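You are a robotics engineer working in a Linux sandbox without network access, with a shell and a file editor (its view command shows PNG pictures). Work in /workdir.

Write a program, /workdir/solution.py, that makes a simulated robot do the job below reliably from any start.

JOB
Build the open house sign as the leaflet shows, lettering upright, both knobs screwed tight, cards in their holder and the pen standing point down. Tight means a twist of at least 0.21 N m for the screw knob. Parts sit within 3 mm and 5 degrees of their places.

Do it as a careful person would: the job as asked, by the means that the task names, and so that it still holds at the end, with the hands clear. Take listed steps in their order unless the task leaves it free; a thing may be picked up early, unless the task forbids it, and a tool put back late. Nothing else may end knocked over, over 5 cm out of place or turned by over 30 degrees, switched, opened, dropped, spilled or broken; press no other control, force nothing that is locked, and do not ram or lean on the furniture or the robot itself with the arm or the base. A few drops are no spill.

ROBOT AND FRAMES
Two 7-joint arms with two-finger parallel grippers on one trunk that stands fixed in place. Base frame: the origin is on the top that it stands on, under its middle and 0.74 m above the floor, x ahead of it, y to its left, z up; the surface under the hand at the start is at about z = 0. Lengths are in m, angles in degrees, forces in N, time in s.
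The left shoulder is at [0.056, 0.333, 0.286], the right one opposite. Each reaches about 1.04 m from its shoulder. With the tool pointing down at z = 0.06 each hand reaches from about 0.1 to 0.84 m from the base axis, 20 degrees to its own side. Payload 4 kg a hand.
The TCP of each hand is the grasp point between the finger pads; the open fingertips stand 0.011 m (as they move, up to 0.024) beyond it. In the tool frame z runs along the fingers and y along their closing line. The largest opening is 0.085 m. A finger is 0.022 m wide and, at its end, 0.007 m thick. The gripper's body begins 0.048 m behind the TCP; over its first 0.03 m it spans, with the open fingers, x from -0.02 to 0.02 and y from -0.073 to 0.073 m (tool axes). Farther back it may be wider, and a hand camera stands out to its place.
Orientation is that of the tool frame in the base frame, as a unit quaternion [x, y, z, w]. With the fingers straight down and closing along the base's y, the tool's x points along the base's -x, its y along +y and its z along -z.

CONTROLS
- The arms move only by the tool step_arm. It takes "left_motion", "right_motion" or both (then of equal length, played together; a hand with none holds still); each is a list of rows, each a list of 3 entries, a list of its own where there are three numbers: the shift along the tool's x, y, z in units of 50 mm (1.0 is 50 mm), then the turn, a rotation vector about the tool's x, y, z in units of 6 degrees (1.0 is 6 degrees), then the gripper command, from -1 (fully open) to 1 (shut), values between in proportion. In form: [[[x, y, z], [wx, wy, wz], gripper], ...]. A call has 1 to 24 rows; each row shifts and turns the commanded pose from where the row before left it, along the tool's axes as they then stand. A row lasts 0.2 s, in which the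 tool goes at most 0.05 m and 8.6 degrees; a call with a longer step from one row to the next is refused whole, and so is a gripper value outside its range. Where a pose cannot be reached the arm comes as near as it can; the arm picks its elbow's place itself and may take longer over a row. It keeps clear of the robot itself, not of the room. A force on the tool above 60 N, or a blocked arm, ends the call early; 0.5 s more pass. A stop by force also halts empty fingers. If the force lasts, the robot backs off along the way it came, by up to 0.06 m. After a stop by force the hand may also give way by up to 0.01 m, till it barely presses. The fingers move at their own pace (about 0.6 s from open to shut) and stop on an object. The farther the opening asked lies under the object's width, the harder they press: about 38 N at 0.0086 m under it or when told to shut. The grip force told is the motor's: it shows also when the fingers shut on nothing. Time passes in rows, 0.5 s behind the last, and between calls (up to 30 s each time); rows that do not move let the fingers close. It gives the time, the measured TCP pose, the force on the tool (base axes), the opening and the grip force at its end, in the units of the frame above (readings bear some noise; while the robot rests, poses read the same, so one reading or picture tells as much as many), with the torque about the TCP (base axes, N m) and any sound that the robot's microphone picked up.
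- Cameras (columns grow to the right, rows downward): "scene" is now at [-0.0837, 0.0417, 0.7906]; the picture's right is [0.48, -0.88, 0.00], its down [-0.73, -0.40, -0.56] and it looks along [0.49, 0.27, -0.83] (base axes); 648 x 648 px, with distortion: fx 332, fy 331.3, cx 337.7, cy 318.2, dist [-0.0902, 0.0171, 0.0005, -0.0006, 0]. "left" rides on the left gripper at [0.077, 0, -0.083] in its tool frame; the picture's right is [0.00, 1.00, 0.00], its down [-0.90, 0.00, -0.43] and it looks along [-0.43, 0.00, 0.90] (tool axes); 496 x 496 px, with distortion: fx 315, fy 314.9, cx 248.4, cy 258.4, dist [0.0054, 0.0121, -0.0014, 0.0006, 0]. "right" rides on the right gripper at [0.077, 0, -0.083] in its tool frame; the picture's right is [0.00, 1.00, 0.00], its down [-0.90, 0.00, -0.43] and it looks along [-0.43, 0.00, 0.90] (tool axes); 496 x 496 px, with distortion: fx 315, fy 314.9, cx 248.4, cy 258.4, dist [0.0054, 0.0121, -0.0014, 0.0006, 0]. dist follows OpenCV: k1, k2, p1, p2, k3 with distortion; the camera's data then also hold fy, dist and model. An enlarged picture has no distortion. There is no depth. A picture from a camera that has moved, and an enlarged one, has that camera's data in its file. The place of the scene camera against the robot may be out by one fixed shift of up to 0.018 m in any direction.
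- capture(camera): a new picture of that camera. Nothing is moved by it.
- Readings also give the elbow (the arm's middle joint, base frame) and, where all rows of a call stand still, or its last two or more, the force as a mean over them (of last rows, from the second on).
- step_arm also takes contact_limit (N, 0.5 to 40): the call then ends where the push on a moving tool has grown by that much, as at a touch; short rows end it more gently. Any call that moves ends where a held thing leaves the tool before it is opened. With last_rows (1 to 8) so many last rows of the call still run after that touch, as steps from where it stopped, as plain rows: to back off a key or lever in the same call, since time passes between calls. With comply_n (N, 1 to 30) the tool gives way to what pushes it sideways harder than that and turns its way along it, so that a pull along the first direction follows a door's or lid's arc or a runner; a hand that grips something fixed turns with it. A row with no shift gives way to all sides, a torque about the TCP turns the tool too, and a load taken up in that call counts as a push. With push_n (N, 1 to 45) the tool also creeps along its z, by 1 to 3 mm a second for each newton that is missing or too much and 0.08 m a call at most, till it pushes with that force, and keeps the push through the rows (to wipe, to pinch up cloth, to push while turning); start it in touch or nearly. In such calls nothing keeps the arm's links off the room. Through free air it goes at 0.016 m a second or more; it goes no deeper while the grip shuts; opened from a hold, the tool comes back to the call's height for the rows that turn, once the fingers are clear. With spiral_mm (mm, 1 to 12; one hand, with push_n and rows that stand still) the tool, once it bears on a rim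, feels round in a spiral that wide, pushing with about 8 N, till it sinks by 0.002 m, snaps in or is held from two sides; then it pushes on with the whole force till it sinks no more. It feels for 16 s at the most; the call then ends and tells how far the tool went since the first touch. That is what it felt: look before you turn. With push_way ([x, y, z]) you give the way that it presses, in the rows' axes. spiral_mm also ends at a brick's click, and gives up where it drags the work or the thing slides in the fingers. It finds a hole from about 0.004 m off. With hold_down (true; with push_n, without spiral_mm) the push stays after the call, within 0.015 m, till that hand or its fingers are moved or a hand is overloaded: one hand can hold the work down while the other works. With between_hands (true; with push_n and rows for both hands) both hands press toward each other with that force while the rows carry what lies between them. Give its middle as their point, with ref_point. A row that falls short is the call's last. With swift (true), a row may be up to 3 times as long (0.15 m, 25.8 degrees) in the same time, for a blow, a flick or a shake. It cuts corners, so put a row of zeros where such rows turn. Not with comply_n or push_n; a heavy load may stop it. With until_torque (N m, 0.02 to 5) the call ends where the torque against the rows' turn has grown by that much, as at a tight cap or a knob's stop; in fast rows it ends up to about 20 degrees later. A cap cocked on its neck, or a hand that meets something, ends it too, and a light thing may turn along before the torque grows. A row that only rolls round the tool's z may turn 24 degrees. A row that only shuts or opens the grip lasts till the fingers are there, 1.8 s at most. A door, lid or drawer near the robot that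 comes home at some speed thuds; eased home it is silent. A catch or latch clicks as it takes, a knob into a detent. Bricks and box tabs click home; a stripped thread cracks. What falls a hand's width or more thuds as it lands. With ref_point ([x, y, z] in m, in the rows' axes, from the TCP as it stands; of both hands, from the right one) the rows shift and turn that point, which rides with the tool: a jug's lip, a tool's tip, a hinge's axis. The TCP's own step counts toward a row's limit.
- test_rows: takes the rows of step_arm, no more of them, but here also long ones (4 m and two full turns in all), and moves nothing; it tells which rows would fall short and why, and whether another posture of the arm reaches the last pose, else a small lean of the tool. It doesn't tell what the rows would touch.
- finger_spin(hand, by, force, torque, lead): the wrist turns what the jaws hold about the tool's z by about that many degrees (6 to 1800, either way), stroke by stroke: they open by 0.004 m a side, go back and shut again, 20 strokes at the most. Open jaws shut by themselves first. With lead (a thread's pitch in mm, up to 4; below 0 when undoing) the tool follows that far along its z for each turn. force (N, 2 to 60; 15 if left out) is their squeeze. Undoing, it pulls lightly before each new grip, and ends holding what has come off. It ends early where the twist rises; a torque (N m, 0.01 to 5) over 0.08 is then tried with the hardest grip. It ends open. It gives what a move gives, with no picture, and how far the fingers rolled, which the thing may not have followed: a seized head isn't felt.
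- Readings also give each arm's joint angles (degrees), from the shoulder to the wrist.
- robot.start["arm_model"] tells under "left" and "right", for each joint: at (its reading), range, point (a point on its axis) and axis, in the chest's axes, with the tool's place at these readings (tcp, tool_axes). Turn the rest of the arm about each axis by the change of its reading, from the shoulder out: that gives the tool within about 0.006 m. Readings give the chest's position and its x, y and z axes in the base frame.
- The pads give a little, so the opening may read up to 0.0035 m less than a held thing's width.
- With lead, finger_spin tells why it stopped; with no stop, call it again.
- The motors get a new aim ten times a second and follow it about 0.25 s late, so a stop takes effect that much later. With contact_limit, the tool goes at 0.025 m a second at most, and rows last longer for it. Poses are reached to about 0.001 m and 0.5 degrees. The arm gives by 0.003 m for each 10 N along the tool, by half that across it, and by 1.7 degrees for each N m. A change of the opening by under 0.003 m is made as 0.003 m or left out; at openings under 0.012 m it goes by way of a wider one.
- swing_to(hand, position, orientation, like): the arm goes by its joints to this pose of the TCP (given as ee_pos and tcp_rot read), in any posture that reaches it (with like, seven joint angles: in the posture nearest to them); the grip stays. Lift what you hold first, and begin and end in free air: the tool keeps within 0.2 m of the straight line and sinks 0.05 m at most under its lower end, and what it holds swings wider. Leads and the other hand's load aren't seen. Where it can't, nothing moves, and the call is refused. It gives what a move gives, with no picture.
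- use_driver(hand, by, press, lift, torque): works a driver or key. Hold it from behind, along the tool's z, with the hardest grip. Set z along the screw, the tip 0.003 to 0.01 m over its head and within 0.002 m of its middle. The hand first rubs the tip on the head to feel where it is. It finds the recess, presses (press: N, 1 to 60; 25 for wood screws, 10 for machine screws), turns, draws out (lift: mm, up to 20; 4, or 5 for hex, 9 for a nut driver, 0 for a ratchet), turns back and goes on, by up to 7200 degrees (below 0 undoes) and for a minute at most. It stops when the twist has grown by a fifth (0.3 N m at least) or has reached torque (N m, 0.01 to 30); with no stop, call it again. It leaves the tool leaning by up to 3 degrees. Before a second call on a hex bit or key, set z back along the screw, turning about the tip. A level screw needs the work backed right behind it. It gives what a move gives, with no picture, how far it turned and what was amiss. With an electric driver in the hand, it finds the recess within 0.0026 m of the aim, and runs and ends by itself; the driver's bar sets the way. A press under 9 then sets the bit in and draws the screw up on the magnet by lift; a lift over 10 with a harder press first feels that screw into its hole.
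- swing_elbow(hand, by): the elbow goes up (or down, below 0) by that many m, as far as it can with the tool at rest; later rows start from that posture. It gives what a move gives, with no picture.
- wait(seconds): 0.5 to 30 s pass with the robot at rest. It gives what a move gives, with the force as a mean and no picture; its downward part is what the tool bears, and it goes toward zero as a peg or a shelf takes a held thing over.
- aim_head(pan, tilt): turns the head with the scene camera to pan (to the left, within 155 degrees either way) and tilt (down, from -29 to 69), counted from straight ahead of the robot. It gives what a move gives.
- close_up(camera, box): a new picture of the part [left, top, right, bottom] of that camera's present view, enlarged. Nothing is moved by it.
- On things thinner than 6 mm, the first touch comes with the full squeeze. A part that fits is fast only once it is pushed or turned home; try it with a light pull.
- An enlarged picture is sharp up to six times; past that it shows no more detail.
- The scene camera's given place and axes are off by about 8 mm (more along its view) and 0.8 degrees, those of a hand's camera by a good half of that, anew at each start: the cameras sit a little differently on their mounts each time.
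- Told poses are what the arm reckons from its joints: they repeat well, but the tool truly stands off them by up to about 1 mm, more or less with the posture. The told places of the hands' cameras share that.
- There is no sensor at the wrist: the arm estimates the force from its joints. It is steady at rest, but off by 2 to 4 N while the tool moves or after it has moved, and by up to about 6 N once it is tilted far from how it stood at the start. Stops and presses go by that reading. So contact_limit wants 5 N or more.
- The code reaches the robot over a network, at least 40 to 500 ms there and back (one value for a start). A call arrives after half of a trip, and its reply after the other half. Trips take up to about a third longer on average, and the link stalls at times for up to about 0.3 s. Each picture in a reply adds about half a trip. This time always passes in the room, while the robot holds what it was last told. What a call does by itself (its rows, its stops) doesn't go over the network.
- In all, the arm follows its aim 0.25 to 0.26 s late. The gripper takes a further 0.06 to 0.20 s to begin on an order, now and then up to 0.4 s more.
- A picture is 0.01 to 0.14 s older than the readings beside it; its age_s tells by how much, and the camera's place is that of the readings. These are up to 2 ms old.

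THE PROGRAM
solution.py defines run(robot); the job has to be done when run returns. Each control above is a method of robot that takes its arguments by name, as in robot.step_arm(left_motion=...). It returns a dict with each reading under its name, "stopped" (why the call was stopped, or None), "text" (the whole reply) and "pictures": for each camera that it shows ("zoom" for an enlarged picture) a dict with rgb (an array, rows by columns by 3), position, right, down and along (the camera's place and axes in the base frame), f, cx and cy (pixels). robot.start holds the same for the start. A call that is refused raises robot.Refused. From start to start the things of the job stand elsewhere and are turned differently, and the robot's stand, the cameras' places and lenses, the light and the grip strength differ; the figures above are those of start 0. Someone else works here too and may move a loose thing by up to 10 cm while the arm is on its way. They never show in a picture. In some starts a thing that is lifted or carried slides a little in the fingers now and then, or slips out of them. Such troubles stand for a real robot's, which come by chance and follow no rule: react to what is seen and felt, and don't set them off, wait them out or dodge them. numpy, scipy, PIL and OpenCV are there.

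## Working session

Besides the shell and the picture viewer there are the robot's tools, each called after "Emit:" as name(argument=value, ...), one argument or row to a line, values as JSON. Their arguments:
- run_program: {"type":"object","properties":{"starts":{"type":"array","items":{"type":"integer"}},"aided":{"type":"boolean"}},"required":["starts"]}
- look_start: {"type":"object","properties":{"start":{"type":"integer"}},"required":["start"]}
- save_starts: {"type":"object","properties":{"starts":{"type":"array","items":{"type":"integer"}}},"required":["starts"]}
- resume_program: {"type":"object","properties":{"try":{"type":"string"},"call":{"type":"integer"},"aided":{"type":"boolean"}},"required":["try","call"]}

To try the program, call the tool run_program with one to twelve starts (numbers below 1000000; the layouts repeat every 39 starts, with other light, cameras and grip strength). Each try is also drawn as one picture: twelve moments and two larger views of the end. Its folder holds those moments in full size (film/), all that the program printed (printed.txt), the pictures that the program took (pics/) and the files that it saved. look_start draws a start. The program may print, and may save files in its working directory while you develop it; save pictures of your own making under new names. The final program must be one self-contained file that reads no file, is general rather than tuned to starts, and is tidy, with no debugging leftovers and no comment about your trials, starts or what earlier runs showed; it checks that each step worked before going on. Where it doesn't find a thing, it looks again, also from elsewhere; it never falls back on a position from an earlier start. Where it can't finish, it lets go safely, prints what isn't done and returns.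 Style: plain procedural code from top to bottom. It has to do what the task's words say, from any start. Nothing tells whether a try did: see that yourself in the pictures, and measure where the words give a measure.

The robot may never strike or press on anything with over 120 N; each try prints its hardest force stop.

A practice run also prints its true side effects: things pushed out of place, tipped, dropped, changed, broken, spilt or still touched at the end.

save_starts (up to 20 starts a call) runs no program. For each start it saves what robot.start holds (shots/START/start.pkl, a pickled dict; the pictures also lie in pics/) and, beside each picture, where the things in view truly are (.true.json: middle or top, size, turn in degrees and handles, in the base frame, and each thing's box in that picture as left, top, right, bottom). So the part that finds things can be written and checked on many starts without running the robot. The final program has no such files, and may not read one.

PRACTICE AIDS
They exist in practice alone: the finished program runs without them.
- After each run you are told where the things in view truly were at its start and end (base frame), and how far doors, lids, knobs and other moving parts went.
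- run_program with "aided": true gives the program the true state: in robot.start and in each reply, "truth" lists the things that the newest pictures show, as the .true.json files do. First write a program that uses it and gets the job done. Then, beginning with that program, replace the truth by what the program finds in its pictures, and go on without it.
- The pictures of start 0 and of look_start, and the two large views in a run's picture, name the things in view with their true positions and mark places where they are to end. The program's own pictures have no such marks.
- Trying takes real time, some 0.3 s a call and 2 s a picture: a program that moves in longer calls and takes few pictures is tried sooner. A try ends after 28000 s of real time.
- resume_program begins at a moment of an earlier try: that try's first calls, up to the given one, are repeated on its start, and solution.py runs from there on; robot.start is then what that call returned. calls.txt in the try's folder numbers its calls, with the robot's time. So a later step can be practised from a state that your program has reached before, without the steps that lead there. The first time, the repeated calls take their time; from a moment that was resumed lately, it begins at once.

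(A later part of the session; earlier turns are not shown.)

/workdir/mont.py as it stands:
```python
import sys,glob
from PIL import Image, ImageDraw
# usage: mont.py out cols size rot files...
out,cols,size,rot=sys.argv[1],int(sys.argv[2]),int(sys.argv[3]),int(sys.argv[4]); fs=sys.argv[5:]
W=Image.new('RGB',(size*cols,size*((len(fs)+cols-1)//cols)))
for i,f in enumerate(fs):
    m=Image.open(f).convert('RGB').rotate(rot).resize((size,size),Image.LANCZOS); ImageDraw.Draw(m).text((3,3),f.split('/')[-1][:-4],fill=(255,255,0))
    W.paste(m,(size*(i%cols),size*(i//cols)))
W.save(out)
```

```bash
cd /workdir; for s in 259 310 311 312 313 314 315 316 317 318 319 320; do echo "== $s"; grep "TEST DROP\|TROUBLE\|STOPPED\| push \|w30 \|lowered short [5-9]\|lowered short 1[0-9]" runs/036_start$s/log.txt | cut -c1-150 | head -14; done
```

```text
== 259
251 484.8 lowered short 137.0 feel [0. 0. 0.] off [0.15 5.58] (0.278 0.386 0.260 lean 3 cam 92) F [0.6, 2.1, -1.0]
262 503.5 lowered short 117.5 feel [0. 0. 0.] off [0.02 0.06] (0.279 0.388 0.267 lean 8 cam 92) F [0.5, -0.1, -0.5]
273 521.9 lowered short 114.1 feel [1.2 0.  0. ] off [0.56 4.39] (0.280 0.389 0.264 lean 8 cam 91) F [1.0, 1.8, -1.3]
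284 540.6 lowered short 114.9 feel [-1.2 -0.  -0. ] off [-0.83 -0.21] (0.278 0.386 0.264 lean 11 cam 92) F [-0.9, 0.9, -1.6]
298 567.8 lowered short 137.0 feel [0.  1.2 0. ] off [  1.54 -14.56] (0.281 0.388 0.148 lean 12 cam 91) F [-1.1, -0.5, 3.1]
309 587.4 lowered short 116.8 feel [-0.  -1.2 -0. ] off [-0.48  0.15] (0.278 0.389 0.266 lean 12 cam 91) F [-1.0, 0.0, -1.7]
310 592.7 TROUBLE in put : the red panel does not go in
== 310
152 286.2    TEST DROP green strip [0.2752, 0.6513, 0.0942] 0.0
153 289.9 TROUBLE in move : the arm was stopped: dropped for a test
== 311
148 267.0    TEST DROP green strip [0.3242, 0.6383, 0.0941] 0.0
149 270.6 TROUBLE in move : the arm was stopped: dropped for a test
== 312
149 286.2    TEST DROP green strip [0.2744, 0.6488, 0.2222] 0.0
150 290.5 TROUBLE in move : the arm was stopped: dropped for a test
== 313
 89 221.2 lowered short 17.1 feel [0. 0. 0.] off [-0.86  0.02] (0.329 0.342 0.181 lean 1 cam 90) F [0.4, 1.1, 0.6]
129 279.9 lowered short 17.1 feel [0. 0. 0.] off [-0.67 -1.24] (0.326 0.537 0.180 lean 0 cam -0) F [0.7, 0.7, -0.6]
163 331.4    TEST DROP green strip [0.3458, 0.6228, 0.2723] 0.0
164 335.5 TROUBLE in move : the arm was stopped: dropped for a test
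173 345.8 TROUBLE in plan_move : there is no way to grip the green strip
173 345.8 push green strip (0.327 0.637 0.069 lean 0 cam -179) [28.99  0.57  0.  ] 2.2s
188 391.3 TROUBLE in plan_move : there is no way to grip the green strip
188 391.3 push green strip (0.377 0.519 0.034 lean 35 cam -175) [-4.59 53.8   0.  ] 2.8s
216 477.2 TROUBLE in plan_move : there is no way to grip the green strip
216 477.2 TROUBLE in plan_push : there is no way to grip the green strip
225 506.8 TROUBLE in plan_move : there is no way to grip the green strip
225 506.8 TROUBLE in plan_push : there is no way to grip the green strip
226 527.1 STOPPED green strip there is no way to grip the green strip
== 314
150 336.6    TEST DROP green strip [0.325, 0.6021, 0.1637] 0.0
151 341.3 TROUBLE in move : the arm was stopped: dropped for a test
== 315
223 390.9    TEST DROP blue strip [0.2606, 0.596, 0.0936] 0.0
224 394.5 TROUBLE in move : the arm was stopped: dropped for a test
== 316
 91 207.9 lowered short 19.9 feel [0. 0. 0.] off [0.68 0.32] (0.330 0.238 0.188 lean 1 cam 90) F [-0.8, -0.2, 1.9]
238 410.2    TEST DROP blue strip [0.2594, 0.5951, 0.0932] 0.0
239 414.4 TROUBLE in move : the arm was stopped: dropped for a test
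== 317
124 248.9 lowered short 17.0 feel [0. 0. 0.] off [1.53 0.23] (0.332 0.438 0.181 lean 1 cam -0) F [0.0, 0.2, -0.2]
231 408.4    TEST DROP blue strip [0.2588, 0.5941, 0.0939] 0.0
232 412.2 TROUBLE in move : the arm was stopped: dropped for a test
== 318
235 400.4    TEST DROP blue strip [0.2594, 0.6959, 0.1992] 0.0
236 403.9 TROUBLE in move : the arm was stopped: dropped for a test
252 433.2 TROUBLE in plan_move : there is no way to grip the blue strip
252 433.2 push blue strip (0.291 0.593 0.034 lean 0 cam -1) [  1.14 123.99   0.  ] 2.8s
265 470.9 plan blue strip cost 18.0 tool (0.292 0.861 0.031 lean 32 cam 90) grasp [-24.7  42.9  15. ] w30  to [0.26, 0.632, 0.101] t90 2.1s
269 490.3 plan blue strip cost 13.7 tool (0.293 0.861 0.031 lean 32 cam 90) grasp [-24.7  42.9  15. ] w30  to [0.26, 0.632, 0.101] t90 0.0s
286 518.9 lowered short 10.1 feel [0. 0. 0.] off [ 0.12 -0.29] (0.242 0.647 0.065 lean 54 cam 180) F [1.6, 1.1, 3.8]
294 529.6 lowered short 10.1 feel [-2.2 -0.  -0. ] off [1.78 0.43] (0.244 0.647 0.065 lean 54 cam 180) F [0.8, 0.3, 3.1]
== 319
225 397.3    TEST DROP blue strip [0.2597, 0.6443, 0.2678] 0.0
226 401.6 TROUBLE in move : the arm was stopped: dropped for a test
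== 320
119 243.3 TROUBLE in move : the arm fell short of its aim
121 247.4 TROUBLE in move : the arm fell short of its aim
130 260.1 lowered short 11.5 feel [0. 0. 0.] off [-0.58  0.4 ] (0.455 0.551 0.183 lean 16 cam 90) F [-0.1, -1.2, 1.2]
135 268.1 TROUBLE in move : the arm fell short of its aim
145 279.9 lowered short 16.2 feel [0. 0. 0.] off [0.97 1.26] (0.456 0.551 0.175 lean 25 cam 90) F [-0.6, -0.4, -0.2]
153 289.8 lowered short 14.9 feel [0. 0. 0.] off [ 0.2  -0.57] (0.455 0.549 0.173 lean 26 cam 90) F [-0.1, -0.5, 1.8]
187 332.1 lowered short 17.3 feel [0. 0. 0.] off [-1.14  0.64] (0.328 0.242 0.181 lean 0 cam 0) F [-0.1, 0.3, 1.1]
297 478.1    TEST DROP blue strip [0.2593, 0.5955, 0.1631] 0.0
298 481.7 TROUBLE in move : the arm was stopped: dropped for a test
308 491.7 TROUBLE in plan_move : there is no way to grip the blue strip
308 491.7 push blue strip (0.291 0.490 0.034 lean 0 cam 94) [-3.85 53.86  0.  ] 2.8s
321 528.1 plan blue strip cost 41.5 tool (0.285 0.730 0.036 lean 0 cam 90) grasp [-24.7  83.   15. ] w30  to [0.306, 0.765, 0.003] t90 2.3s
324 543.5 plan blue strip cost 37.0 tool (0.285 0.731 0.036 lean 0 cam 90) grasp [-24.7  83.   15. ] w30  to [0.306, 0.765, 0.003] t90 0.0s
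343 563.3 plan blue strip cost 19.8 tool (0.300 0.750 0.028 lean 36 cam -0) grasp [-24.7  -5.1  15. ] w30  to [0.26, 0.58, 0.101] t90 2.2s
```

```bash
cd /workdir && ./lq 036_start313 140 260; ls runs/036_start313/pics | grep png | tail -12 | tr '\n' ' '
```

```text
143 298.6    fit second post pic 142 n 1 sh 0.83 p 0.78 (0.3293 0.5380 0.1090 y-89.8 t0.1) err[-0.7 -0.   0. ] T[y-90 t0] 
143 298.6 groove [ 2.9  -0.99  0.   -2.84]
143 298.6 in place second post [ 0.3  0.   0.  -0.  -0.1  0.2]
143 298.6 === bring green strip
152 314.1    fit green strip pic 147 n 21 sh 0.89 p 0.86 (0.3243 0.6954 0.0230 y90.0 t0.0) err[-0.7  0.4  0. ] T[y-90 t0] 
152 314.1 plan green strip cost 6.0 tool (0.324 0.689 0.050 lean 9 cam 90) grasp [ 0. -6. 42.] w6  to [0.329, 0.44, 0.034] t0 0.1s
155 321.3    fit green strip pic 155 n 1 sh 0.92 p 0.91 (0.3239 0.6949 0.0230 y90.0 t0.0) err[-1.1 -0.1  0. ] T[y-90 t0] 
155 321.3 plan green strip cost 1.9 tool (0.324 0.689 0.050 lean 9 cam 90) grasp [ 0. -6. 42.] w6  to [0.329, 0.44, 0.034] t0 0.1s
159 328.0 grip 0.000 -> 0.0059 19.8
163 331.4    TEST DROP green strip [0.3458, 0.6228, 0.2723] 0.0
164 335.5 TROUBLE in move : the arm was stopped: dropped for a test
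165 336.8 PRINT the arm was stopped: dropped for a test; trying again
173 345.8    fit green strip pic 169 n 16 sh 0.81 p 0.82 (0.3453 0.6369 0.0369 y91.1 t9.3) err[-0.7 -0.1 -1.1] T[y-89 t9] 
173 345.8 NOT IN PLACE green strip [ 15.7 194.4 -11.9  -9.3   0.2   1.2]
173 345.8 TROUBLE in plan_move : there is no way to grip the green strip
173 345.8 push green strip (0.327 0.637 0.069 lean 0 cam -179) [28.99  0.57  0.  ] 2.2s
188 391.3    fit green strip pic 184 n 21 sh 0.23 p 0.62 (0.3661 0.6493 0.0230 y93.9 t0.0) err[ 0.1 15.3  3. ] T[y-85 t139] 
188 391.3 NOT IN PLACE green strip [ 44.2 194.9 -27.1   0.8 -28.4   5. ]
188 391.3 TROUBLE in plan_move : there is no way to grip the green strip
188 391.3 push green strip (0.377 0.519 0.034 lean 35 cam -175) [-4.59 53.8   0.  ] 2.8s
209 459.6    fit green strip pic 205 n 19 sh 0.36 p 0.69 (0.3554 0.6899 0.0171 y-175.7 t65.2) err[-2.6 25.9  6.1] T[y-86 t90] 
216 477.2    fit green strip pic 212 n 18 sh 0.34 p 0.71 (0.3586 0.6575 0.0238 y5.1 t89.8) err[ 0.6 -6.5 12.8] T[y-86 t90] 
216 477.2 NOT IN PLACE green strip [ 12.3 222.9 -23.   -3.4  90.    3.4]
216 477.2 TROUBLE in plan_move : there is no way to grip the green strip
216 477.2 TROUBLE in plan_push : there is no way to grip the green strip
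217 498.1 PRINT there is no way to grip the green strip; trying again
225 506.8    fit green strip pic 221 n 18 sh 0.34 p 0.65 (0.3559 0.6851 0.0170 y4.2 t114.8) err[-2.1 21.1  6. ] T[y-86 t90] 
225 506.8 NOT IN PLACE green strip [ 12.5 222.5 -23.   -3.5  90.    3.5]
225 506.8 TROUBLE in plan_move : there is no way to grip the green strip
225 506.8 TROUBLE in plan_push : there is no way to grip the green strip
226 527.1 STOPPED green strip there is no way to grip the green strip
227 533.9 END cpu 149 pics 61
221_zoom.png 241_zoom.png 244_zoom.png 245_zoom.png 248_zoom.png 251_zoom.png 252_zoom.png 258_zoom.png 262_zoom.png 263_zoom.png 267_left.png 268_scene.png 
```

```bash
cd /workdir && awk '$1>=64 && $1<=200' runs/036_start320/log.txt | grep -v "stop: step_arm contact" | awk '/ fit /{if(p!="" && k!=$1)print p; p=$0; k=$1; next} {if(p!=""){print p; p=""}; print}' | cut -c1-200 | head -70; grep -c "fell short" runs/03[2346]*/log.txt | grep -v ":0"
```

```text
 64 157.3    fit first knob pic 60 n 3 sh 0.78 p 0.92 (0.3620 0.1611 0.0227 y163.9 t90.0) err[ 0.  -0.9 -0.3] T[y-107 t90] 
 64 157.3 === bring first post
 67 165.8    swing [-22.1, 35.2, 25.7, 60.1, -11.6, 90.8, 44.2] -> [-34.1, 34.4, 0.8, 59.3, 2.0, 89.9, 34.9]
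 73 172.9    fit first post pic 69 n 1 sh 0.84 p 0.91 (0.4550 0.6397 0.1010 y-90.0 t0.0) err[ 0.  -0.3 -0. ] T[y-90 t0] 
 73 172.9 plan first post cost 0.2 tool (0.455 0.640 0.156 lean 0 cam 90) grasp [  0.   0. 130.] w20  to [0.33, 0.438, 0.034] t0 0.0s
 75 177.3    swing [-25.7, 29.4, 20.4, 80.1, -10.4, 72.3, -42.9] -> [-37.3, 28.8, 1.6, 79.7, -0.7, 71.4, -51.3]
 77 179.9    fit first post pic 77 n 1 sh 0.89 p 0.92 (0.4552 0.6403 0.1010 y-89.8 t0.0) err[ 0.2  0.3 -0. ] T[y-90 t0] 
 77 179.9 plan first post cost -3.9 tool (0.455 0.640 0.156 lean 0 cam 90) grasp [  0.   0. 130.] w20  to [0.33, 0.438, 0.034] t0 0.0s
 81 185.1 grip 0.000 -> 0.0201 38.8
 88 192.8    fit first post pic 87 n 1 sh 0.68 p 0.63 (0.3288 0.4365 0.1211 y-89.8 t1.1) err[-0.2  0.5 -4.9] T[y-90 t1] amiss 0.17
 88 192.8 load moved [ 0.4  0.4 16.1  0.5 -1.   0. ] host shift [-0.1  0.5  0.2  0.   0.   0. ] w 0.0201
 92 203.3 lowered short 0.5 feel [0. 0. 0.] off [-0.02  0.07] (0.330 0.437 0.180 lean 1 cam 90) F [-0.6, 1.3, 1.3]
 93 204.3 grip 0.029 -> 0.0291 0.0
 99 214.0    fit first post pic 98 n 1 sh 0.84 p 0.64 (0.3294 0.4375 0.1091 y-89.8 t0.2) err[-0.6 -0.5  0.1] T[y-90 t0] 
 99 214.0 groove [ 2.84 -1.    0.   -2.75]
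 99 214.0 in place first post [ 0.1  0.4  0.1 -0.2  0.1  0.2]
 99 214.0 === bring second post
105 224.1    swing [-16.6, 27.5, 29.7, 73.7, -15.6, 86.0, -29.4] -> [-32.9, 26.3, 2.5, 72.9, -3.9, 84.4, -39.2]
108 227.1    fit second post pic 103 n 1 sh 0.81 p 0.82 (0.4552 0.5499 0.1010 y90.0 t0.0) err[ 0.2 -0.1 -0. ] T[y90 t0] 
108 227.1 plan second post cost 0.2 tool (0.455 0.550 0.156 lean 0 cam 90) grasp [  0.   0. 130.] w20  to [0.33, 0.242, 0.034] t0 0.0s
111 232.5    fit second post pic 111 n 1 sh 0.86 p 0.62 (0.4553 0.5501 0.1010 y90.0 t0.0) err[ 0.3  0.1 -0. ] T[y90 t0] 
111 232.5 plan second post cost -3.9 tool (0.455 0.550 0.156 lean 0 cam 90) grasp [  0.   0. 130.] w20  to [0.33, 0.242, 0.034] t0 0.0s
115 237.7 grip 0.000 -> 0.0201 38.4
119 243.3 TROUBLE in move : the arm fell short of its aim
120 244.4 PRINT the arm fell short of its aim; trying again
121 247.4 TROUBLE in move : the arm fell short of its aim
122 248.4 PRINT the arm fell short of its aim; trying again
126 250.3    fit second post pic 125 n 1 sh 0.52 p 0.76 (0.4545 0.5284 0.1209 y90.0 t16.6) err[-0.5  3.4 11.9] T[y90 t16] 
126 250.3 load moved [ -5.3   0.1  14.2  -0.1 -16.1   0.1] host shift [0. 0. 0. 0. 0. 0.] w 0.0201
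130 260.1 lowered short 11.5 feel [0. 0. 0.] off [-0.58  0.4 ] (0.455 0.551 0.183 lean 16 cam 90) F [-0.1, -1.2, 1.2]
134 262.2    fit second post pic 133 n 1 sh 0.57 p 0.79 (0.4543 0.5433 0.1450 y90.2 t8.4) err[ 0.3  4.3 23. ] T[y90 t9] 
134 262.2 load moved [ 7.3  0.1 -9.9  0.1 -8.2 -0. ] host shift [0. 0. 0. 0. 0. 0.] w 0.0201
135 268.1 TROUBLE in move : the arm fell short of its aim
137 269.9 PRINT the arm fell short of its aim; trying again
141 271.9    fit second post pic 140 n 1 sh 0.56 p 0.54 (0.4559 0.5471 0.1388 y90.1 t1.8) err[-0.1 -1.9 20.8] T[y90 t1] 
141 271.9 load moved [-0.5  0.1 -0.7  0.  -0.3  0. ] host shift [0. 0. 0. 0. 0. 0.] w 0.0201
145 279.9 lowered short 16.2 feel [0. 0. 0.] off [0.97 1.26] (0.456 0.551 0.175 lean 25 cam 90) F [-0.6, -0.4, -0.2]
149 282.0    fit second post pic 148 n 1 sh 0.52 p 0.62 (0.4554 0.5785 0.1205 y90.4 t23.6) err[ -0.6  28.5 -14.5] T[y90 t4] 
149 282.0 load moved [ 0.2  0.2 -0.4  0.  -1.1  0. ] host shift [0. 0. 0. 0. 0. 0.] w 0.0201
153 289.8 lowered short 14.9 feel [0. 0. 0.] off [ 0.2  -0.57] (0.455 0.549 0.173 lean 26 cam 90) F [-0.1, -0.5, 1.8]
157 291.9    fit second post pic 156 n 1 sh 0.55 p 0.60 (0.4540 0.5799 0.1242 y90.5 t25.5) err[ -0.   30.9 -10.8] T[y90 t3] 
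157 291.9 load moved [ 0.9 -0.  -0.2 -0.  -0.9 -0. ] host shift [0. 0. 0. 0. 0. 0.] w 0.0201
160 298.7 lowered short -0.8 feel [1.2 0.  0. ] off [0.51 1.47] (0.455 0.550 0.157 lean 27 cam 90) F [-0.8, -0.8, 6.0]
161 300.1 grip 0.029 -> 0.0291 0.1
165 302.9    fit second post pic 164 n 2 sh 0.40 p 0.88 (0.4555 0.5515 0.1169 y89.8 t0.7) err[ 0.5  1.5 15.9] T[y90 t0] 
169 309.8    fit base pic 168 n 1 sh 0.86 p 0.90 (0.2953 0.3399 0.0210 y90.1 t0.0) err[ 0.3 -0.1  0. ] T[y-90 t0] 
169 309.8 NOT IN PLACE second post [126.  307.4  -8.    0.    0.   -0.3]
169 309.8 plan second post cost 0.1 tool (0.456 0.550 0.156 lean 0 cam -0) grasp [  0.   0. 130.] w20  to [0.33, 0.242, 0.034] t0 0.0s
172 314.1    fit second post pic 172 n 1 sh 0.86 p 0.91 (0.4550 0.5492 0.1010 y90.0 t0.0) err[ 0.  -0.8  0. ] T[y90 t0] 
172 314.1 plan second post cost -4.0 tool (0.455 0.549 0.156 lean 0 cam 0) grasp [  0.   0. 130.] w20  to [0.33, 0.242, 0.034] t0 0.0s
176 320.2 grip 0.000 -> 0.0201 38.9
183 326.8    fit second post pic 182 n 1 sh 0.70 p 0.87 (0.3282 0.2413 0.1447 y90.3 t0.1) err[-0.8 -0.7  2.7] T[y90 t0] amiss 0.16
183 326.8 load moved [ 1.2  0.5 -0.3  0.3  0.2 -0.1] host shift [0.1 0.8 0.  0.  0.  0. ] w 0.0201
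187 332.1 lowered short 17.3 feel [0. 0. 0.] off [-1.14  0.64] (0.328 0.242 0.181 lean 0 cam 0) F [-0.1, 0.3, 1.1]
191 334.0    fit second post pic 190 n 1 sh 0.68 p 0.89 (0.3289 0.2413 0.1437 y90.3 t0.8) err[-0.1 -0.7  3.7] T[y90 t0] amiss 0.15
191 334.0 load moved [-0.2  0.   0.2 -0.1  0.  -0.1] host shift [ 0.4  0.4 -0.1  0.   0.   0. ] w 0.0201
195 339.9 lowered short 0.1 feel [0. 0. 0.] off [ 0.13 -0.44] (0.330 0.242 0.164 lean 0 cam -0) F [0.1, 0.3, 0.0]
196 340.9 grip 0.029 -> 0.0288 0.2
runs/034_start286/log.txt:6
runs/036_start320/log.txt:6
```

```bash
cd /workdir && P=runs/036_start313/pics; python mont.py a.png 3 560 0 $P/244_zoom.png $P/245_zoom.png $P/248_zoom.png $P/251_zoom.png $P/252_zoom.png $P/267_left.png
```

```text
(no output)
```

View /workdir/a.png

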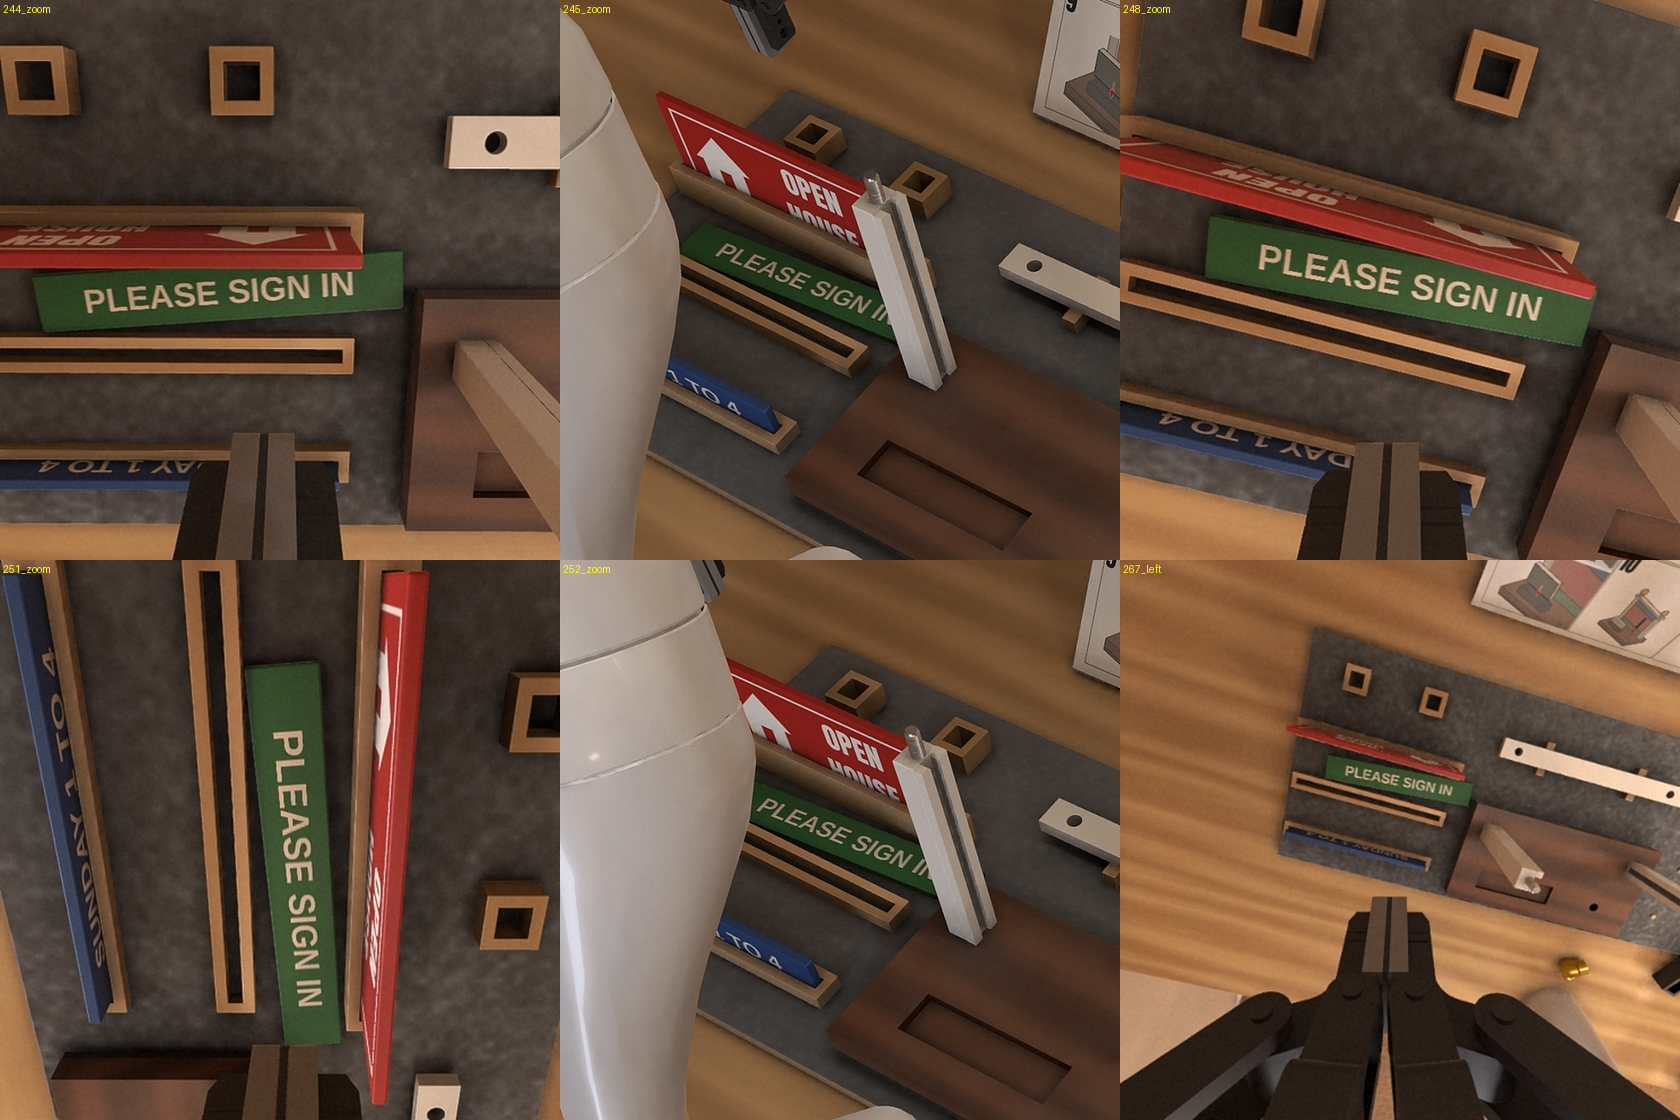

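```bash
cd /workdir && ./lq 034_start286 88 135 | cut -c1-200; cat off.py | head -60; cat why2.py | head -20
```

```text
 88 203.7    fit first knob pic 87 n 3 sh 0.83 p 0.91 (0.2647 0.0607 0.0227 y-59.9 t90.0) err[-0.3 -0.3 -0.3] T[y32 t90] 
 88 203.7 plan first knob cost 4.3 tool (0.272 0.049 0.037 lean 53 cam -60) grasp [-0.  14.3 32.4] w30  to [0.416, 0.02, 0.008] t0 0.0s
 93 211.5    fit first knob pic 93 n 1 sh 0.73 p 0.90 (0.2649 0.0606 0.0227 y-59.9 t90.0) err[-0.1 -0.4 -0.3] T[y32 t90] 
 93 211.5 plan first knob cost -0.0 tool (0.272 0.049 0.037 lean 53 cam -60) grasp [-0.  14.3 32.4] w30  to [0.416, 0.02, 0.008] t0 0.0s
 97 217.5 grip 0.000 -> 0.0300 26.7
102 227.6 TROUBLE in move : the arm fell short of its aim
103 228.7 PRINT the arm fell short of its aim; trying again
104 229.7 TROUBLE in move : the arm fell short of its aim
105 230.9 PRINT the arm fell short of its aim; trying again
113 241.2    fit first knob pic 109 n 1 sh 0.79 p 0.92 (0.3962 0.0247 0.0267 y89.0 t0.0) err[-0.8 -0.3 -0.3] T[y-158 t0] 
113 241.2 === bring second knob
113 241.2 plan second knob cost 13.5 tool (0.487 0.238 0.040 lean 0 cam -29) grasp [ 0. 17. 27.] w30  to [0.446, 0.164, 0.023] t90 2.9s
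118 254.0    fit second knob pic 118 n 1 sh 0.51 p 0.94 (0.4794 0.2410 0.0227 y-28.5 t90.0) err[ 0.4  1.  -0.3] T[y-118 t90] 
118 254.0 plan second knob cost 9.2 tool (0.487 0.237 0.040 lean 0 cam -29) grasp [ 0. 17. 27.] w30  to [0.446, 0.164, 0.023] t90 0.0s
122 259.8 grip 0.000 -> 0.0296 27.2
129 268.8    fit second knob pic 128 n 1 sh 0.76 p 0.87 (0.4553 0.1814 0.0512 y60.1 t89.9) err[0.3 0.4 0.2] T[y-30 t90] 
129 268.8 load moved [ 1.1  0.1  0.4 -0.   0.2  0. ] host shift [0. 0. 0. 0. 0. 0.] w 0.0296
133 274.4 lowered short 0.6 feel [0. 0. 0.] off [-0.33  0.12] (0.459 0.187 0.041 lean 0 cam 60) F [-0.5, 0.3, 2.5]
134 275.4 grip 0.039 -> 0.0382 0.1
# offline helpers: exec(open('off.py').read())
import glob
for f in sorted(glob.glob('/workdir/src/[a-z]_*.py')): exec(compile(open(f).read(),f,'exec'))
import pickle,json,sys,time
from PIL import Image
np.set_printoptions(precision=3,suppress=True,linewidth=200)
hand.update(load=None)
def loadpic(path):
    p=json.load(open(path[:-4]+'.json')); p['rgb']=np.array(Image.open(path).convert('RGB')); return p
def rgb_of(view): return (view['image']*5)**2-10
def overlay(view,items,scale=1,step=4):
    rgb=rgb_of(view)
    im=np.clip(rgb*(220/np.percentile(rgb,99))*(0.6+0.4*view['open'][...,None]),0,255).astype(np.uint8)
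    im=cv2.resize(im,None,fx=scale,fy=scale,interpolation=cv2.INTER_CUBIC)
    for model,M,screens in items:
        pts,_=edge_points(view,model,M,screens,step)
        for u,v in (project(view,apply(M,pts))+0.5)*scale-0.5: cv2.circle(im,(int(u*16),int(v*16)),10,(0,255,255),-1,cv2.LINE_AA,4)
    return im
def show_all(view,scale=1,step=4):
    return overlay(view,[(t['kind'],into_camera(view)@t['pose'],screens(view,n)) for n,t in things.items() if t['pose'] is not None],scale,step)
def tile(ims,cols,out,size=None):
    if size: ims=[cv2.resize(m,(size,size),interpolation=cv2.INTER_AREA) for m in ims]
    h,w=ims[0].shape[:2]; W=np.zeros((h*((len(ims)+cols-1)//cols),w*cols,3),np.uint8)
    for i,m in enumerate(ims): W[h*(i//cols):h*(i//cols+1),w*(i%cols):w*(i%cols+1)]=m
    Image.fromarray(W).save(out)
def brief(name,pose):
    k=things[name]['kind']; m=apply(pose,k['middle'])
    return '(%.4f %.4f %.4f yaw %.1f tilt %.1f)'%(*m,heading(pose[:3,1]),angle(pose[:3,2],Z))
KIT=None
def openrun(d):
    global RUN,REC,PICS,KIT,VIEWS
    RUN=(glob.glob('/workdir/runs/'+d) or sorted(glob.glob('/workdir/runs/'+d+'*')))[0]; REC,VIEWS=pickle.load(open(RUN+'/rec.pkl','rb'))
    ids=[int(l.split()[0]) for l in open(RUN+'/calls.txt') if 'close_up' in l]
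    files=sorted(glob.glob(RUN+'/pics/*_zoom.png'),key=lambda f:int(f.split('/')[-1].split('_')[0]))
    PICS=dict(zip(ids[::-1],files[::-1]))
    KIT=KIT or make_kit()
def restore(r):
    hand['aim']=np.eye(4)
    things.clear(); things.update({n:dict({'homes':[],'pushes':0,'lost':False,'grasp':[],'goals':[],'done':False}|t,kind=KIT[n]) for n,t in r['things'].items()})
    clutter[:]=r['clutter']; lenses.update({k:dict(v) for k,v in r['lenses'].items()}); hand.update(r['hand']); hand['readings']={'left_grip_width':r['width']}
def view_at(i):
    cam,blind,lens=VIEWS[i]; keep=lenses.get(cam); lenses[cam]=lens
    v=make_view(loadpic(PICS[i]),cam,blind); v['id']=i; lenses[cam]=keep or lens; return v
def fits(i): return [r for r in REC if r['what']=='fit' and i in r['views']]
def shot(i,k=-1,others=False):
    r=fits(i)[k]; restore(r); v=view_at(i); things[r['name']]['pose']=r['result']['pose']
    names=[n for n in things if things[n]['pose'] is not None] if others else [r['name'],*r['hosts']]
    im=overlay(v,[(things[n]['kind'],into_camera(v)@things[n]['pose'],screens(v,n)) for n in names],1,6)
    cv2.putText(im,'%d %.2f'%(i,r['result']['share']),(5,30),0,1,(255,255,0),2); return im
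# why2.py RUN call : why no grip in a recorded plan
exec(open('/workdir/off.py').read())
openrun(sys.argv[1]); r=[r for r in REC if r['what']=='plan' and r['call']==int(sys.argv[2])][0]; restore(r); name=r['name']
for n in things: things[n]['homes']=[dict(h,go=shifted) for h in things[n]['homes']]
goals=[dict(g,go=shifted) for g in r['goals']]
k=things[name]['kind']; place=whence(name,goals); play=PICK_PLAY
tools=(place['pose']@np.array(k['twins'])[:,None]@k['grasps']); wd=np.broadcast_to(k['widths'],tools.shape[:2])
fair=(tools[...,2,2]<-.45)&(abs(tools[...,2,1])<.8); t=tools[fair]; wd=wd[fair]; ok=strain(t)<np.inf
print(brief(name,things[name]['pose']),'fair',len(t),'reach',ok.sum()); t=t[ok]; wd=wd[ok]
print(' floor',(clearance(t,balls_at(wd+play),[])>.001).sum())
for lab,sol in [('robot',ROBOT_BODY),('walls',walls()),('clutter',clutter),('racks',racks())]+[(n,placed(things[n]['pose'],things[n]['kind']['hull'])) for n in things if n!=name]:
    c=(clearance(t,balls_at(wd+play),sol)>.001).sum()
    if c<(clearance(t,balls_at(wd+play),[])>.001).sum(): print('  ',lab,c)
print(' all',(clearance(t,balls_at(wd+play),obstacles(name))>.001).sum(),'with way',(tool_costs(t,wd,place,play,obstacles(name))<np.inf).sum())
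for S,h in clutter: print('clutter',S[:3,3],h)
if len(sys.argv)>3:
    tools=(place['pose']@k['grasps']); 
    for T,w,g in zip(tools,k['widths'],k['grasps']):
        if T[2,2]<-.9 and abs(T[2,1])<.5: print(g[:3,3],T[:3,3],'lean %.0f cam %.0f'%(angle(T[:3,2],-Z),heading(T[:3,0])),joints_for(T[None])[0].round(),strain(T[None]),clearance(T[None],balls_at(w+play),[]),clearance(T[None],balls_at(w+play),obstacles(name)))
```

```bash
cd /workdir; ls; cat drops.txt; grep -n "def pushing_way" -A70 src/h_plan.py; grep -n "^def take" -A75 src/i_job.py
```

```text
a.png
a1.png
a2.png
a3.png
b.png
bs.py
bs.sh
bs2.py
bs3.py
bs4.py
build.sh
c.png
cal.py
cal2.py
cal3.py
cal4.py
col.pkl
col1.py
col2.py
col3.py
d.png
d1.py
d2.py
dd.sh
dev.py
dev_guard.py
devreach.py
devsurvey.py
drops.txt
drops_027.txt
dry.py
e1.py
e2.py
ed.py
endm.py
ev.py
fall.py
final_031.py
hs.py
hs2.py
ink.py
ink2.py
jb.py
jb.txt
kb.py
kb2.py
kb3.py
kt.py
lg
lint.py
lq
m1.py
m2.py
m3.py
m4.py
m5.py
m6.py
mont.py
nip.py
o26.py
off.py
pics
pp.py
pt.py
resume.txt
runs
sh.py
shots
sj.py
sl2.py
slips.py
sm.py
solution.py
src
src_021
src_023
src_024
src_026
src_027
src_028
src_031
src_033
src_034
src_036
start0
sv.py
t1.py
t10.py
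t11.py
t12.py
t13.py
t2.py
t20.py
t21.py
t22.py
t23.py
t24.py
t3.py
t30.py
t4.py
t5.py
t6.py
t7.py
t8.py
t9.py
tab.py
tr.py
v1.py
vb.py
vs.py
why.py
why2.py
{259: {'skip': ['rail', 'first knob', 'second knob', 'holder', 'cards', 'pen']}, 310: {'skip': ['red panel', 'blue strip', 'rail', 'first knob', 'second knob', 'holder', 'cards', 'pen'], 'green strip': [1]}, 311: {'skip': ['red panel', 'blue strip', 'rail', 'first knob', 'second knob', 'holder', 'cards', 'pen'], 'green strip': [2]}, 312: {'skip': ['red panel', 'blue strip', 'rail', 'first knob', 'second knob', 'holder', 'cards', 'pen'], 'green strip': [5]}, 313: {'skip': ['red panel', 'blue strip', 'rail', 'first knob', 'second knob', 'holder', 'cards', 'pen'], 'green strip': [8]}, 314: {'skip': ['red panel', 'blue strip', 'rail', 'first knob', 'second knob', 'holder', 'cards', 'pen'], 'green strip': [3]}, 315: {'skip': ['rail', 'first knob', 'second knob', 'holder', 'cards', 'pen'], 'blue strip': [1]}, 316: {'skip': ['rail', 'first knob', 'second knob', 'holder', 'cards', 'pen'], 'blue strip': [2]}, 317: {'skip': ['rail', 'first knob', 'second knob', 'holder', 'cards', 'pen'], 'blue strip': [2]}, 318: {'skip': ['rail', 'first knob', 'second knob', 'holder', 'cards', 'pen'], 'blue strip': [4]}, 319: {'skip': ['rail', 'first knob', 'second knob', 'holder', 'cards', 'pen'], 'blue strip': [7]}, 320: {'skip': ['rail', 'first knob', 'second knob', 'holder', 'cards', 'pen'], 'blue strip': [3]}}183:def pushing_way(name, way, far):
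184-    """The tool's first and last pose as the shut fingers push a part by its rear; None if there is no room for that."""
185-    thing, fingers = things[name], balls_at(0)
186-    middle, body = middle_of(name), placed(thing['pose'], thing['kind']['cores'])
187-    line = middle[:2] - np.outer(steps(0, 0.13, 0.001), way[:2])
188-    tops = heights(line, body)
189-    rear = np.flatnonzero(tops).max()
190-    top, floors = tops[:rear + 1][-4:].max(), floor_at(line[rear] + np.outer(steps(-0.03, far, 0.005), way[:2]))
191-    floor = floors[floors < top].max(initial=0)
192-    tools = []
193-    for z in (floor + 0.002, max(top - 0.007, floor + 0.002)):
194-        for lean, yaw in grid([0, 20, -20, 35, -35], [0, 90, 180, 270]):
195-            attitude = turn(Z, heading(way)) @ turn(Y, lean) @ turn(Z, yaw) @ DOWN
196-            tips = apply(attitude, fingers[fingers[:, 3] == 0, :3])
197-            front = tips[np.argmax(tips @ way)]
198-            if z + front[2] - tips[:, 2].min() < top - 0.0025:
199-                at_rear = np.r_[line[rear], z - tips[:, 2].min()]
200-                tools.append(shifted(attitude, at_rear - (front @ way + PUSH_RUN) * way))
201-    if not tools:
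202-        return None
203-    tools, shut, stroke = np.array(tools), np.zeros(len(tools)), (far + PUSH_RUN) * way
204-    costs = tool_costs(tools, shut, make_place(np.eye(4)), 0, obstacles(name) + body)
205-    costs += tool_costs(tools, shut, dict(make_place(np.eye(4)), way=np.array([0 * Z, stroke])), 0, obstacles(name))
206-    return (tools[np.argmin(costs)], shifted(tools[np.argmin(costs)], stroke)) if costs.min() < np.inf else None
207-
208-
209-def plan_push(name, goals):
210-    """Chooses a push after which a lying part can be gripped; failing that, one that takes it toward a free spot.
211-
212-    Gives the tool's first and last pose, and the part's pose afterwards."""
213-    thing, kind, solids, onward = things[name], things[name]['kind'], obstacles(name), goal_costs(name, goals)
214-    add_rests(name, onward)
215-    box, half = placed(thing['pose'], [kind['outline']])[0]
216-    skin = apply(box, skeleton([(np.eye(4), half)], 0.006)) + 0.003 * Z
217-    spots = np.array([*free_spots(name, thing['pose'], 12), things['mat']['pose'][:2, 3] + [0, 0.46]])
218-    veers, options = [0, 4, -4, 8, -8], []
219-    for side, far in grid(range(0, 360, 30 if kind['lumps'] else 90), PUSHES if np.ptp(skin[:, 2]) < 0.07 else []):
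220-        for veer in veers:
221-            turned = about(box[:3, 3], turn(Z, veer))
222-            way = apply(turn(Z, heading(box[:3, np.argmax(half)]) + side + veer), X)
223-            swept = apply(turned, skin) + np.outer(steps(0, far, 0.005), way)[:, None]
224-            caught = any(buried(swept, [each]).mean(1).max() > buried(skin, [each]).mean() + 0.01 for each in solids)
225-            ends = not caught and pushing_way(name, way, far)
226-            if ends:
227-                start = dict(make_place(settled(name, shifted(turned @ thing['pose'], far * way)), 0.03), go=backed_off)
228-                picks = place_costs(name, start, PICK_PLAY + 0.01, kind['grasps'], kind['widths'])[0] + kind['costs']
229-                remote = norm(spots - (box[:3, 3] + far * way)[:2]).min()
230-                options.append((min(np.min(picks + onward['costs']) + 60 * far, 200 + remote), *ends, start['pose']))
231-                break
232-    if not options:
233-        raise NoGrip('there is no way to grip the ' + name)
234-    return min(options, key=lambda option: option[0])[1:]
281:def take(name, goals):
282-    """Grips a part and lifts it. Gives the place where it is to go.
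283-
284-    To get hold of a thin part's edges, the fingers go on down until they feel what it lies on."""
285-    thing, plan = things[name], approach(name, goals)
286-    way = [backed_off(plan['tool'], shift) for shift in plan['start']['way']]
287-    hand['way out'] = way[1:]
288-    move(way[:0:-1])
289-    follow(way[:1], contact_limit=10)
290-    if norm(hand['aim'][:3, 3] - plan['tool'][:3, 3]) > 0.002:
291-        raise Trouble('the fingers met something on the way to the ' + name)
292-    thing.update(width=plan['width'], moved=True)
293-    if by_edges(name):
294-        follow([backed_off(plan['tool'], -0.006 * Z)], pace=0.002, contact_limit=8)
295-    thing['gripped'] = inv(hand['aim']) @ plan['start']['pose']
296-    if not -WIDTH_DOUBT < set_opening(0) - plan['width'] < WIDTH_DOUBT + 0.008 * plan['askew']:
297-        set_opening(plan['opening'])
298-        raise Trouble('the %s is not rightly between the fingers' % name)
299-    hand['load'] = name, thing['gripped']
300-    move(way[1:], pace=0.015)
301-    hand['way out'] = []
302-    return plan['place']
303-
304-
305-def push_clear(name, goals):
306-    """Pushes a part that the fingers cannot get round to where it has more room."""
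307-    thing, (first, last, after) = things[name], plan_push(name, goals)
308-    hand['opening'] = 0
309-    travel(hover_over(name, first, 0))
310-    thing.update(moved=True, sure=False, pushes=thing['pushes'] + 1)
311-    hand['way out'] = [hand['aim']]
312-    move([first], contact_limit=8)
313-    hand['way out'] = []
314-    if not follow([last], contact_limit=12):
315-        thing['pose'] = after
316-    back = shifted(hand['aim'], 0.004 * unit((first - last)[:3, 3]))
317-    move([back, shifted(back, 0.06 * Z)], pace=0.02)
318-
319-
320-def holding_at(pose):
321-    return pose @ inv(hand['load'][1])
322-
323-
324-def lower_into(place, seat, feel):
325-    """Lines the part up just over its seat, aside by feel (in the tool's axes), and lowers it.
326-
327-    Gives how far short of the seat it stopped; the whole entry if one of its ends was held back."""
328-    entry, seat = place['entry'], shifted(seat, hand['aim'][:3, :3] @ feel * [1, 1, 0])
329-    above = holding_at(shifted(seat, (entry + 0.004) * Z))
330-    height = max(hand['aim'][2, 3], above[2, 3] + 0.002)
331-    move([raised(hand['aim'], height), raised(above, height), above], pace=0.01)
332-    settle()
333-    seat = shifted(seat, np.clip(above[:3, 3] - tool_pose()[:3, 3], -0.002, 0.002) * [1, 1, 0])
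334-    before = hand['load'][1]
335-    for left in [entry - 0.036, -0.003] if entry > 0.04 else [-0.003]:
336-        stopped = follow([shifted(seat, left * Z) @ inv(before)], contact_limit=7)
337-        check_load()
338-        if len(place['hosts']) > 1 or place['hosts'] and norm((seat - holding_at(seat))[:2, 3]) > 0.025:
339-            measure_load()
340-            if norm(offset(inv(before) @ hand['load'][1])[3:]) > 2.5:
341-                return entry
342-        if stopped:
343-            break
344-    return (tool_pose() @ before)[2, 3] - seat[2, 3]
345-
346-
347-def start_on_thread(name, place, seat):
348-    """Feels the top of the stud, seeks the spot where the knob sinks below that, and gives it a first twist."""
349-    top = lower_into(place, seat, 0.0045 * Y)
350-    if abs(top - place['entry']) > 0.004 or not any(lower_into(place, seat, feel) < top - 0.0011 for feel in FEELS):
351-        raise Trouble('the %s does not catch its stud' % name)
352-    follow([about(apply(hand['aim'], hand['load'][1][:3, 3]), turn(Z, -20)) @ hand['aim']], push_n=5)
353-    hand['aim'] = tool_pose()
354-
355-
356-def lower_by_touch():
```

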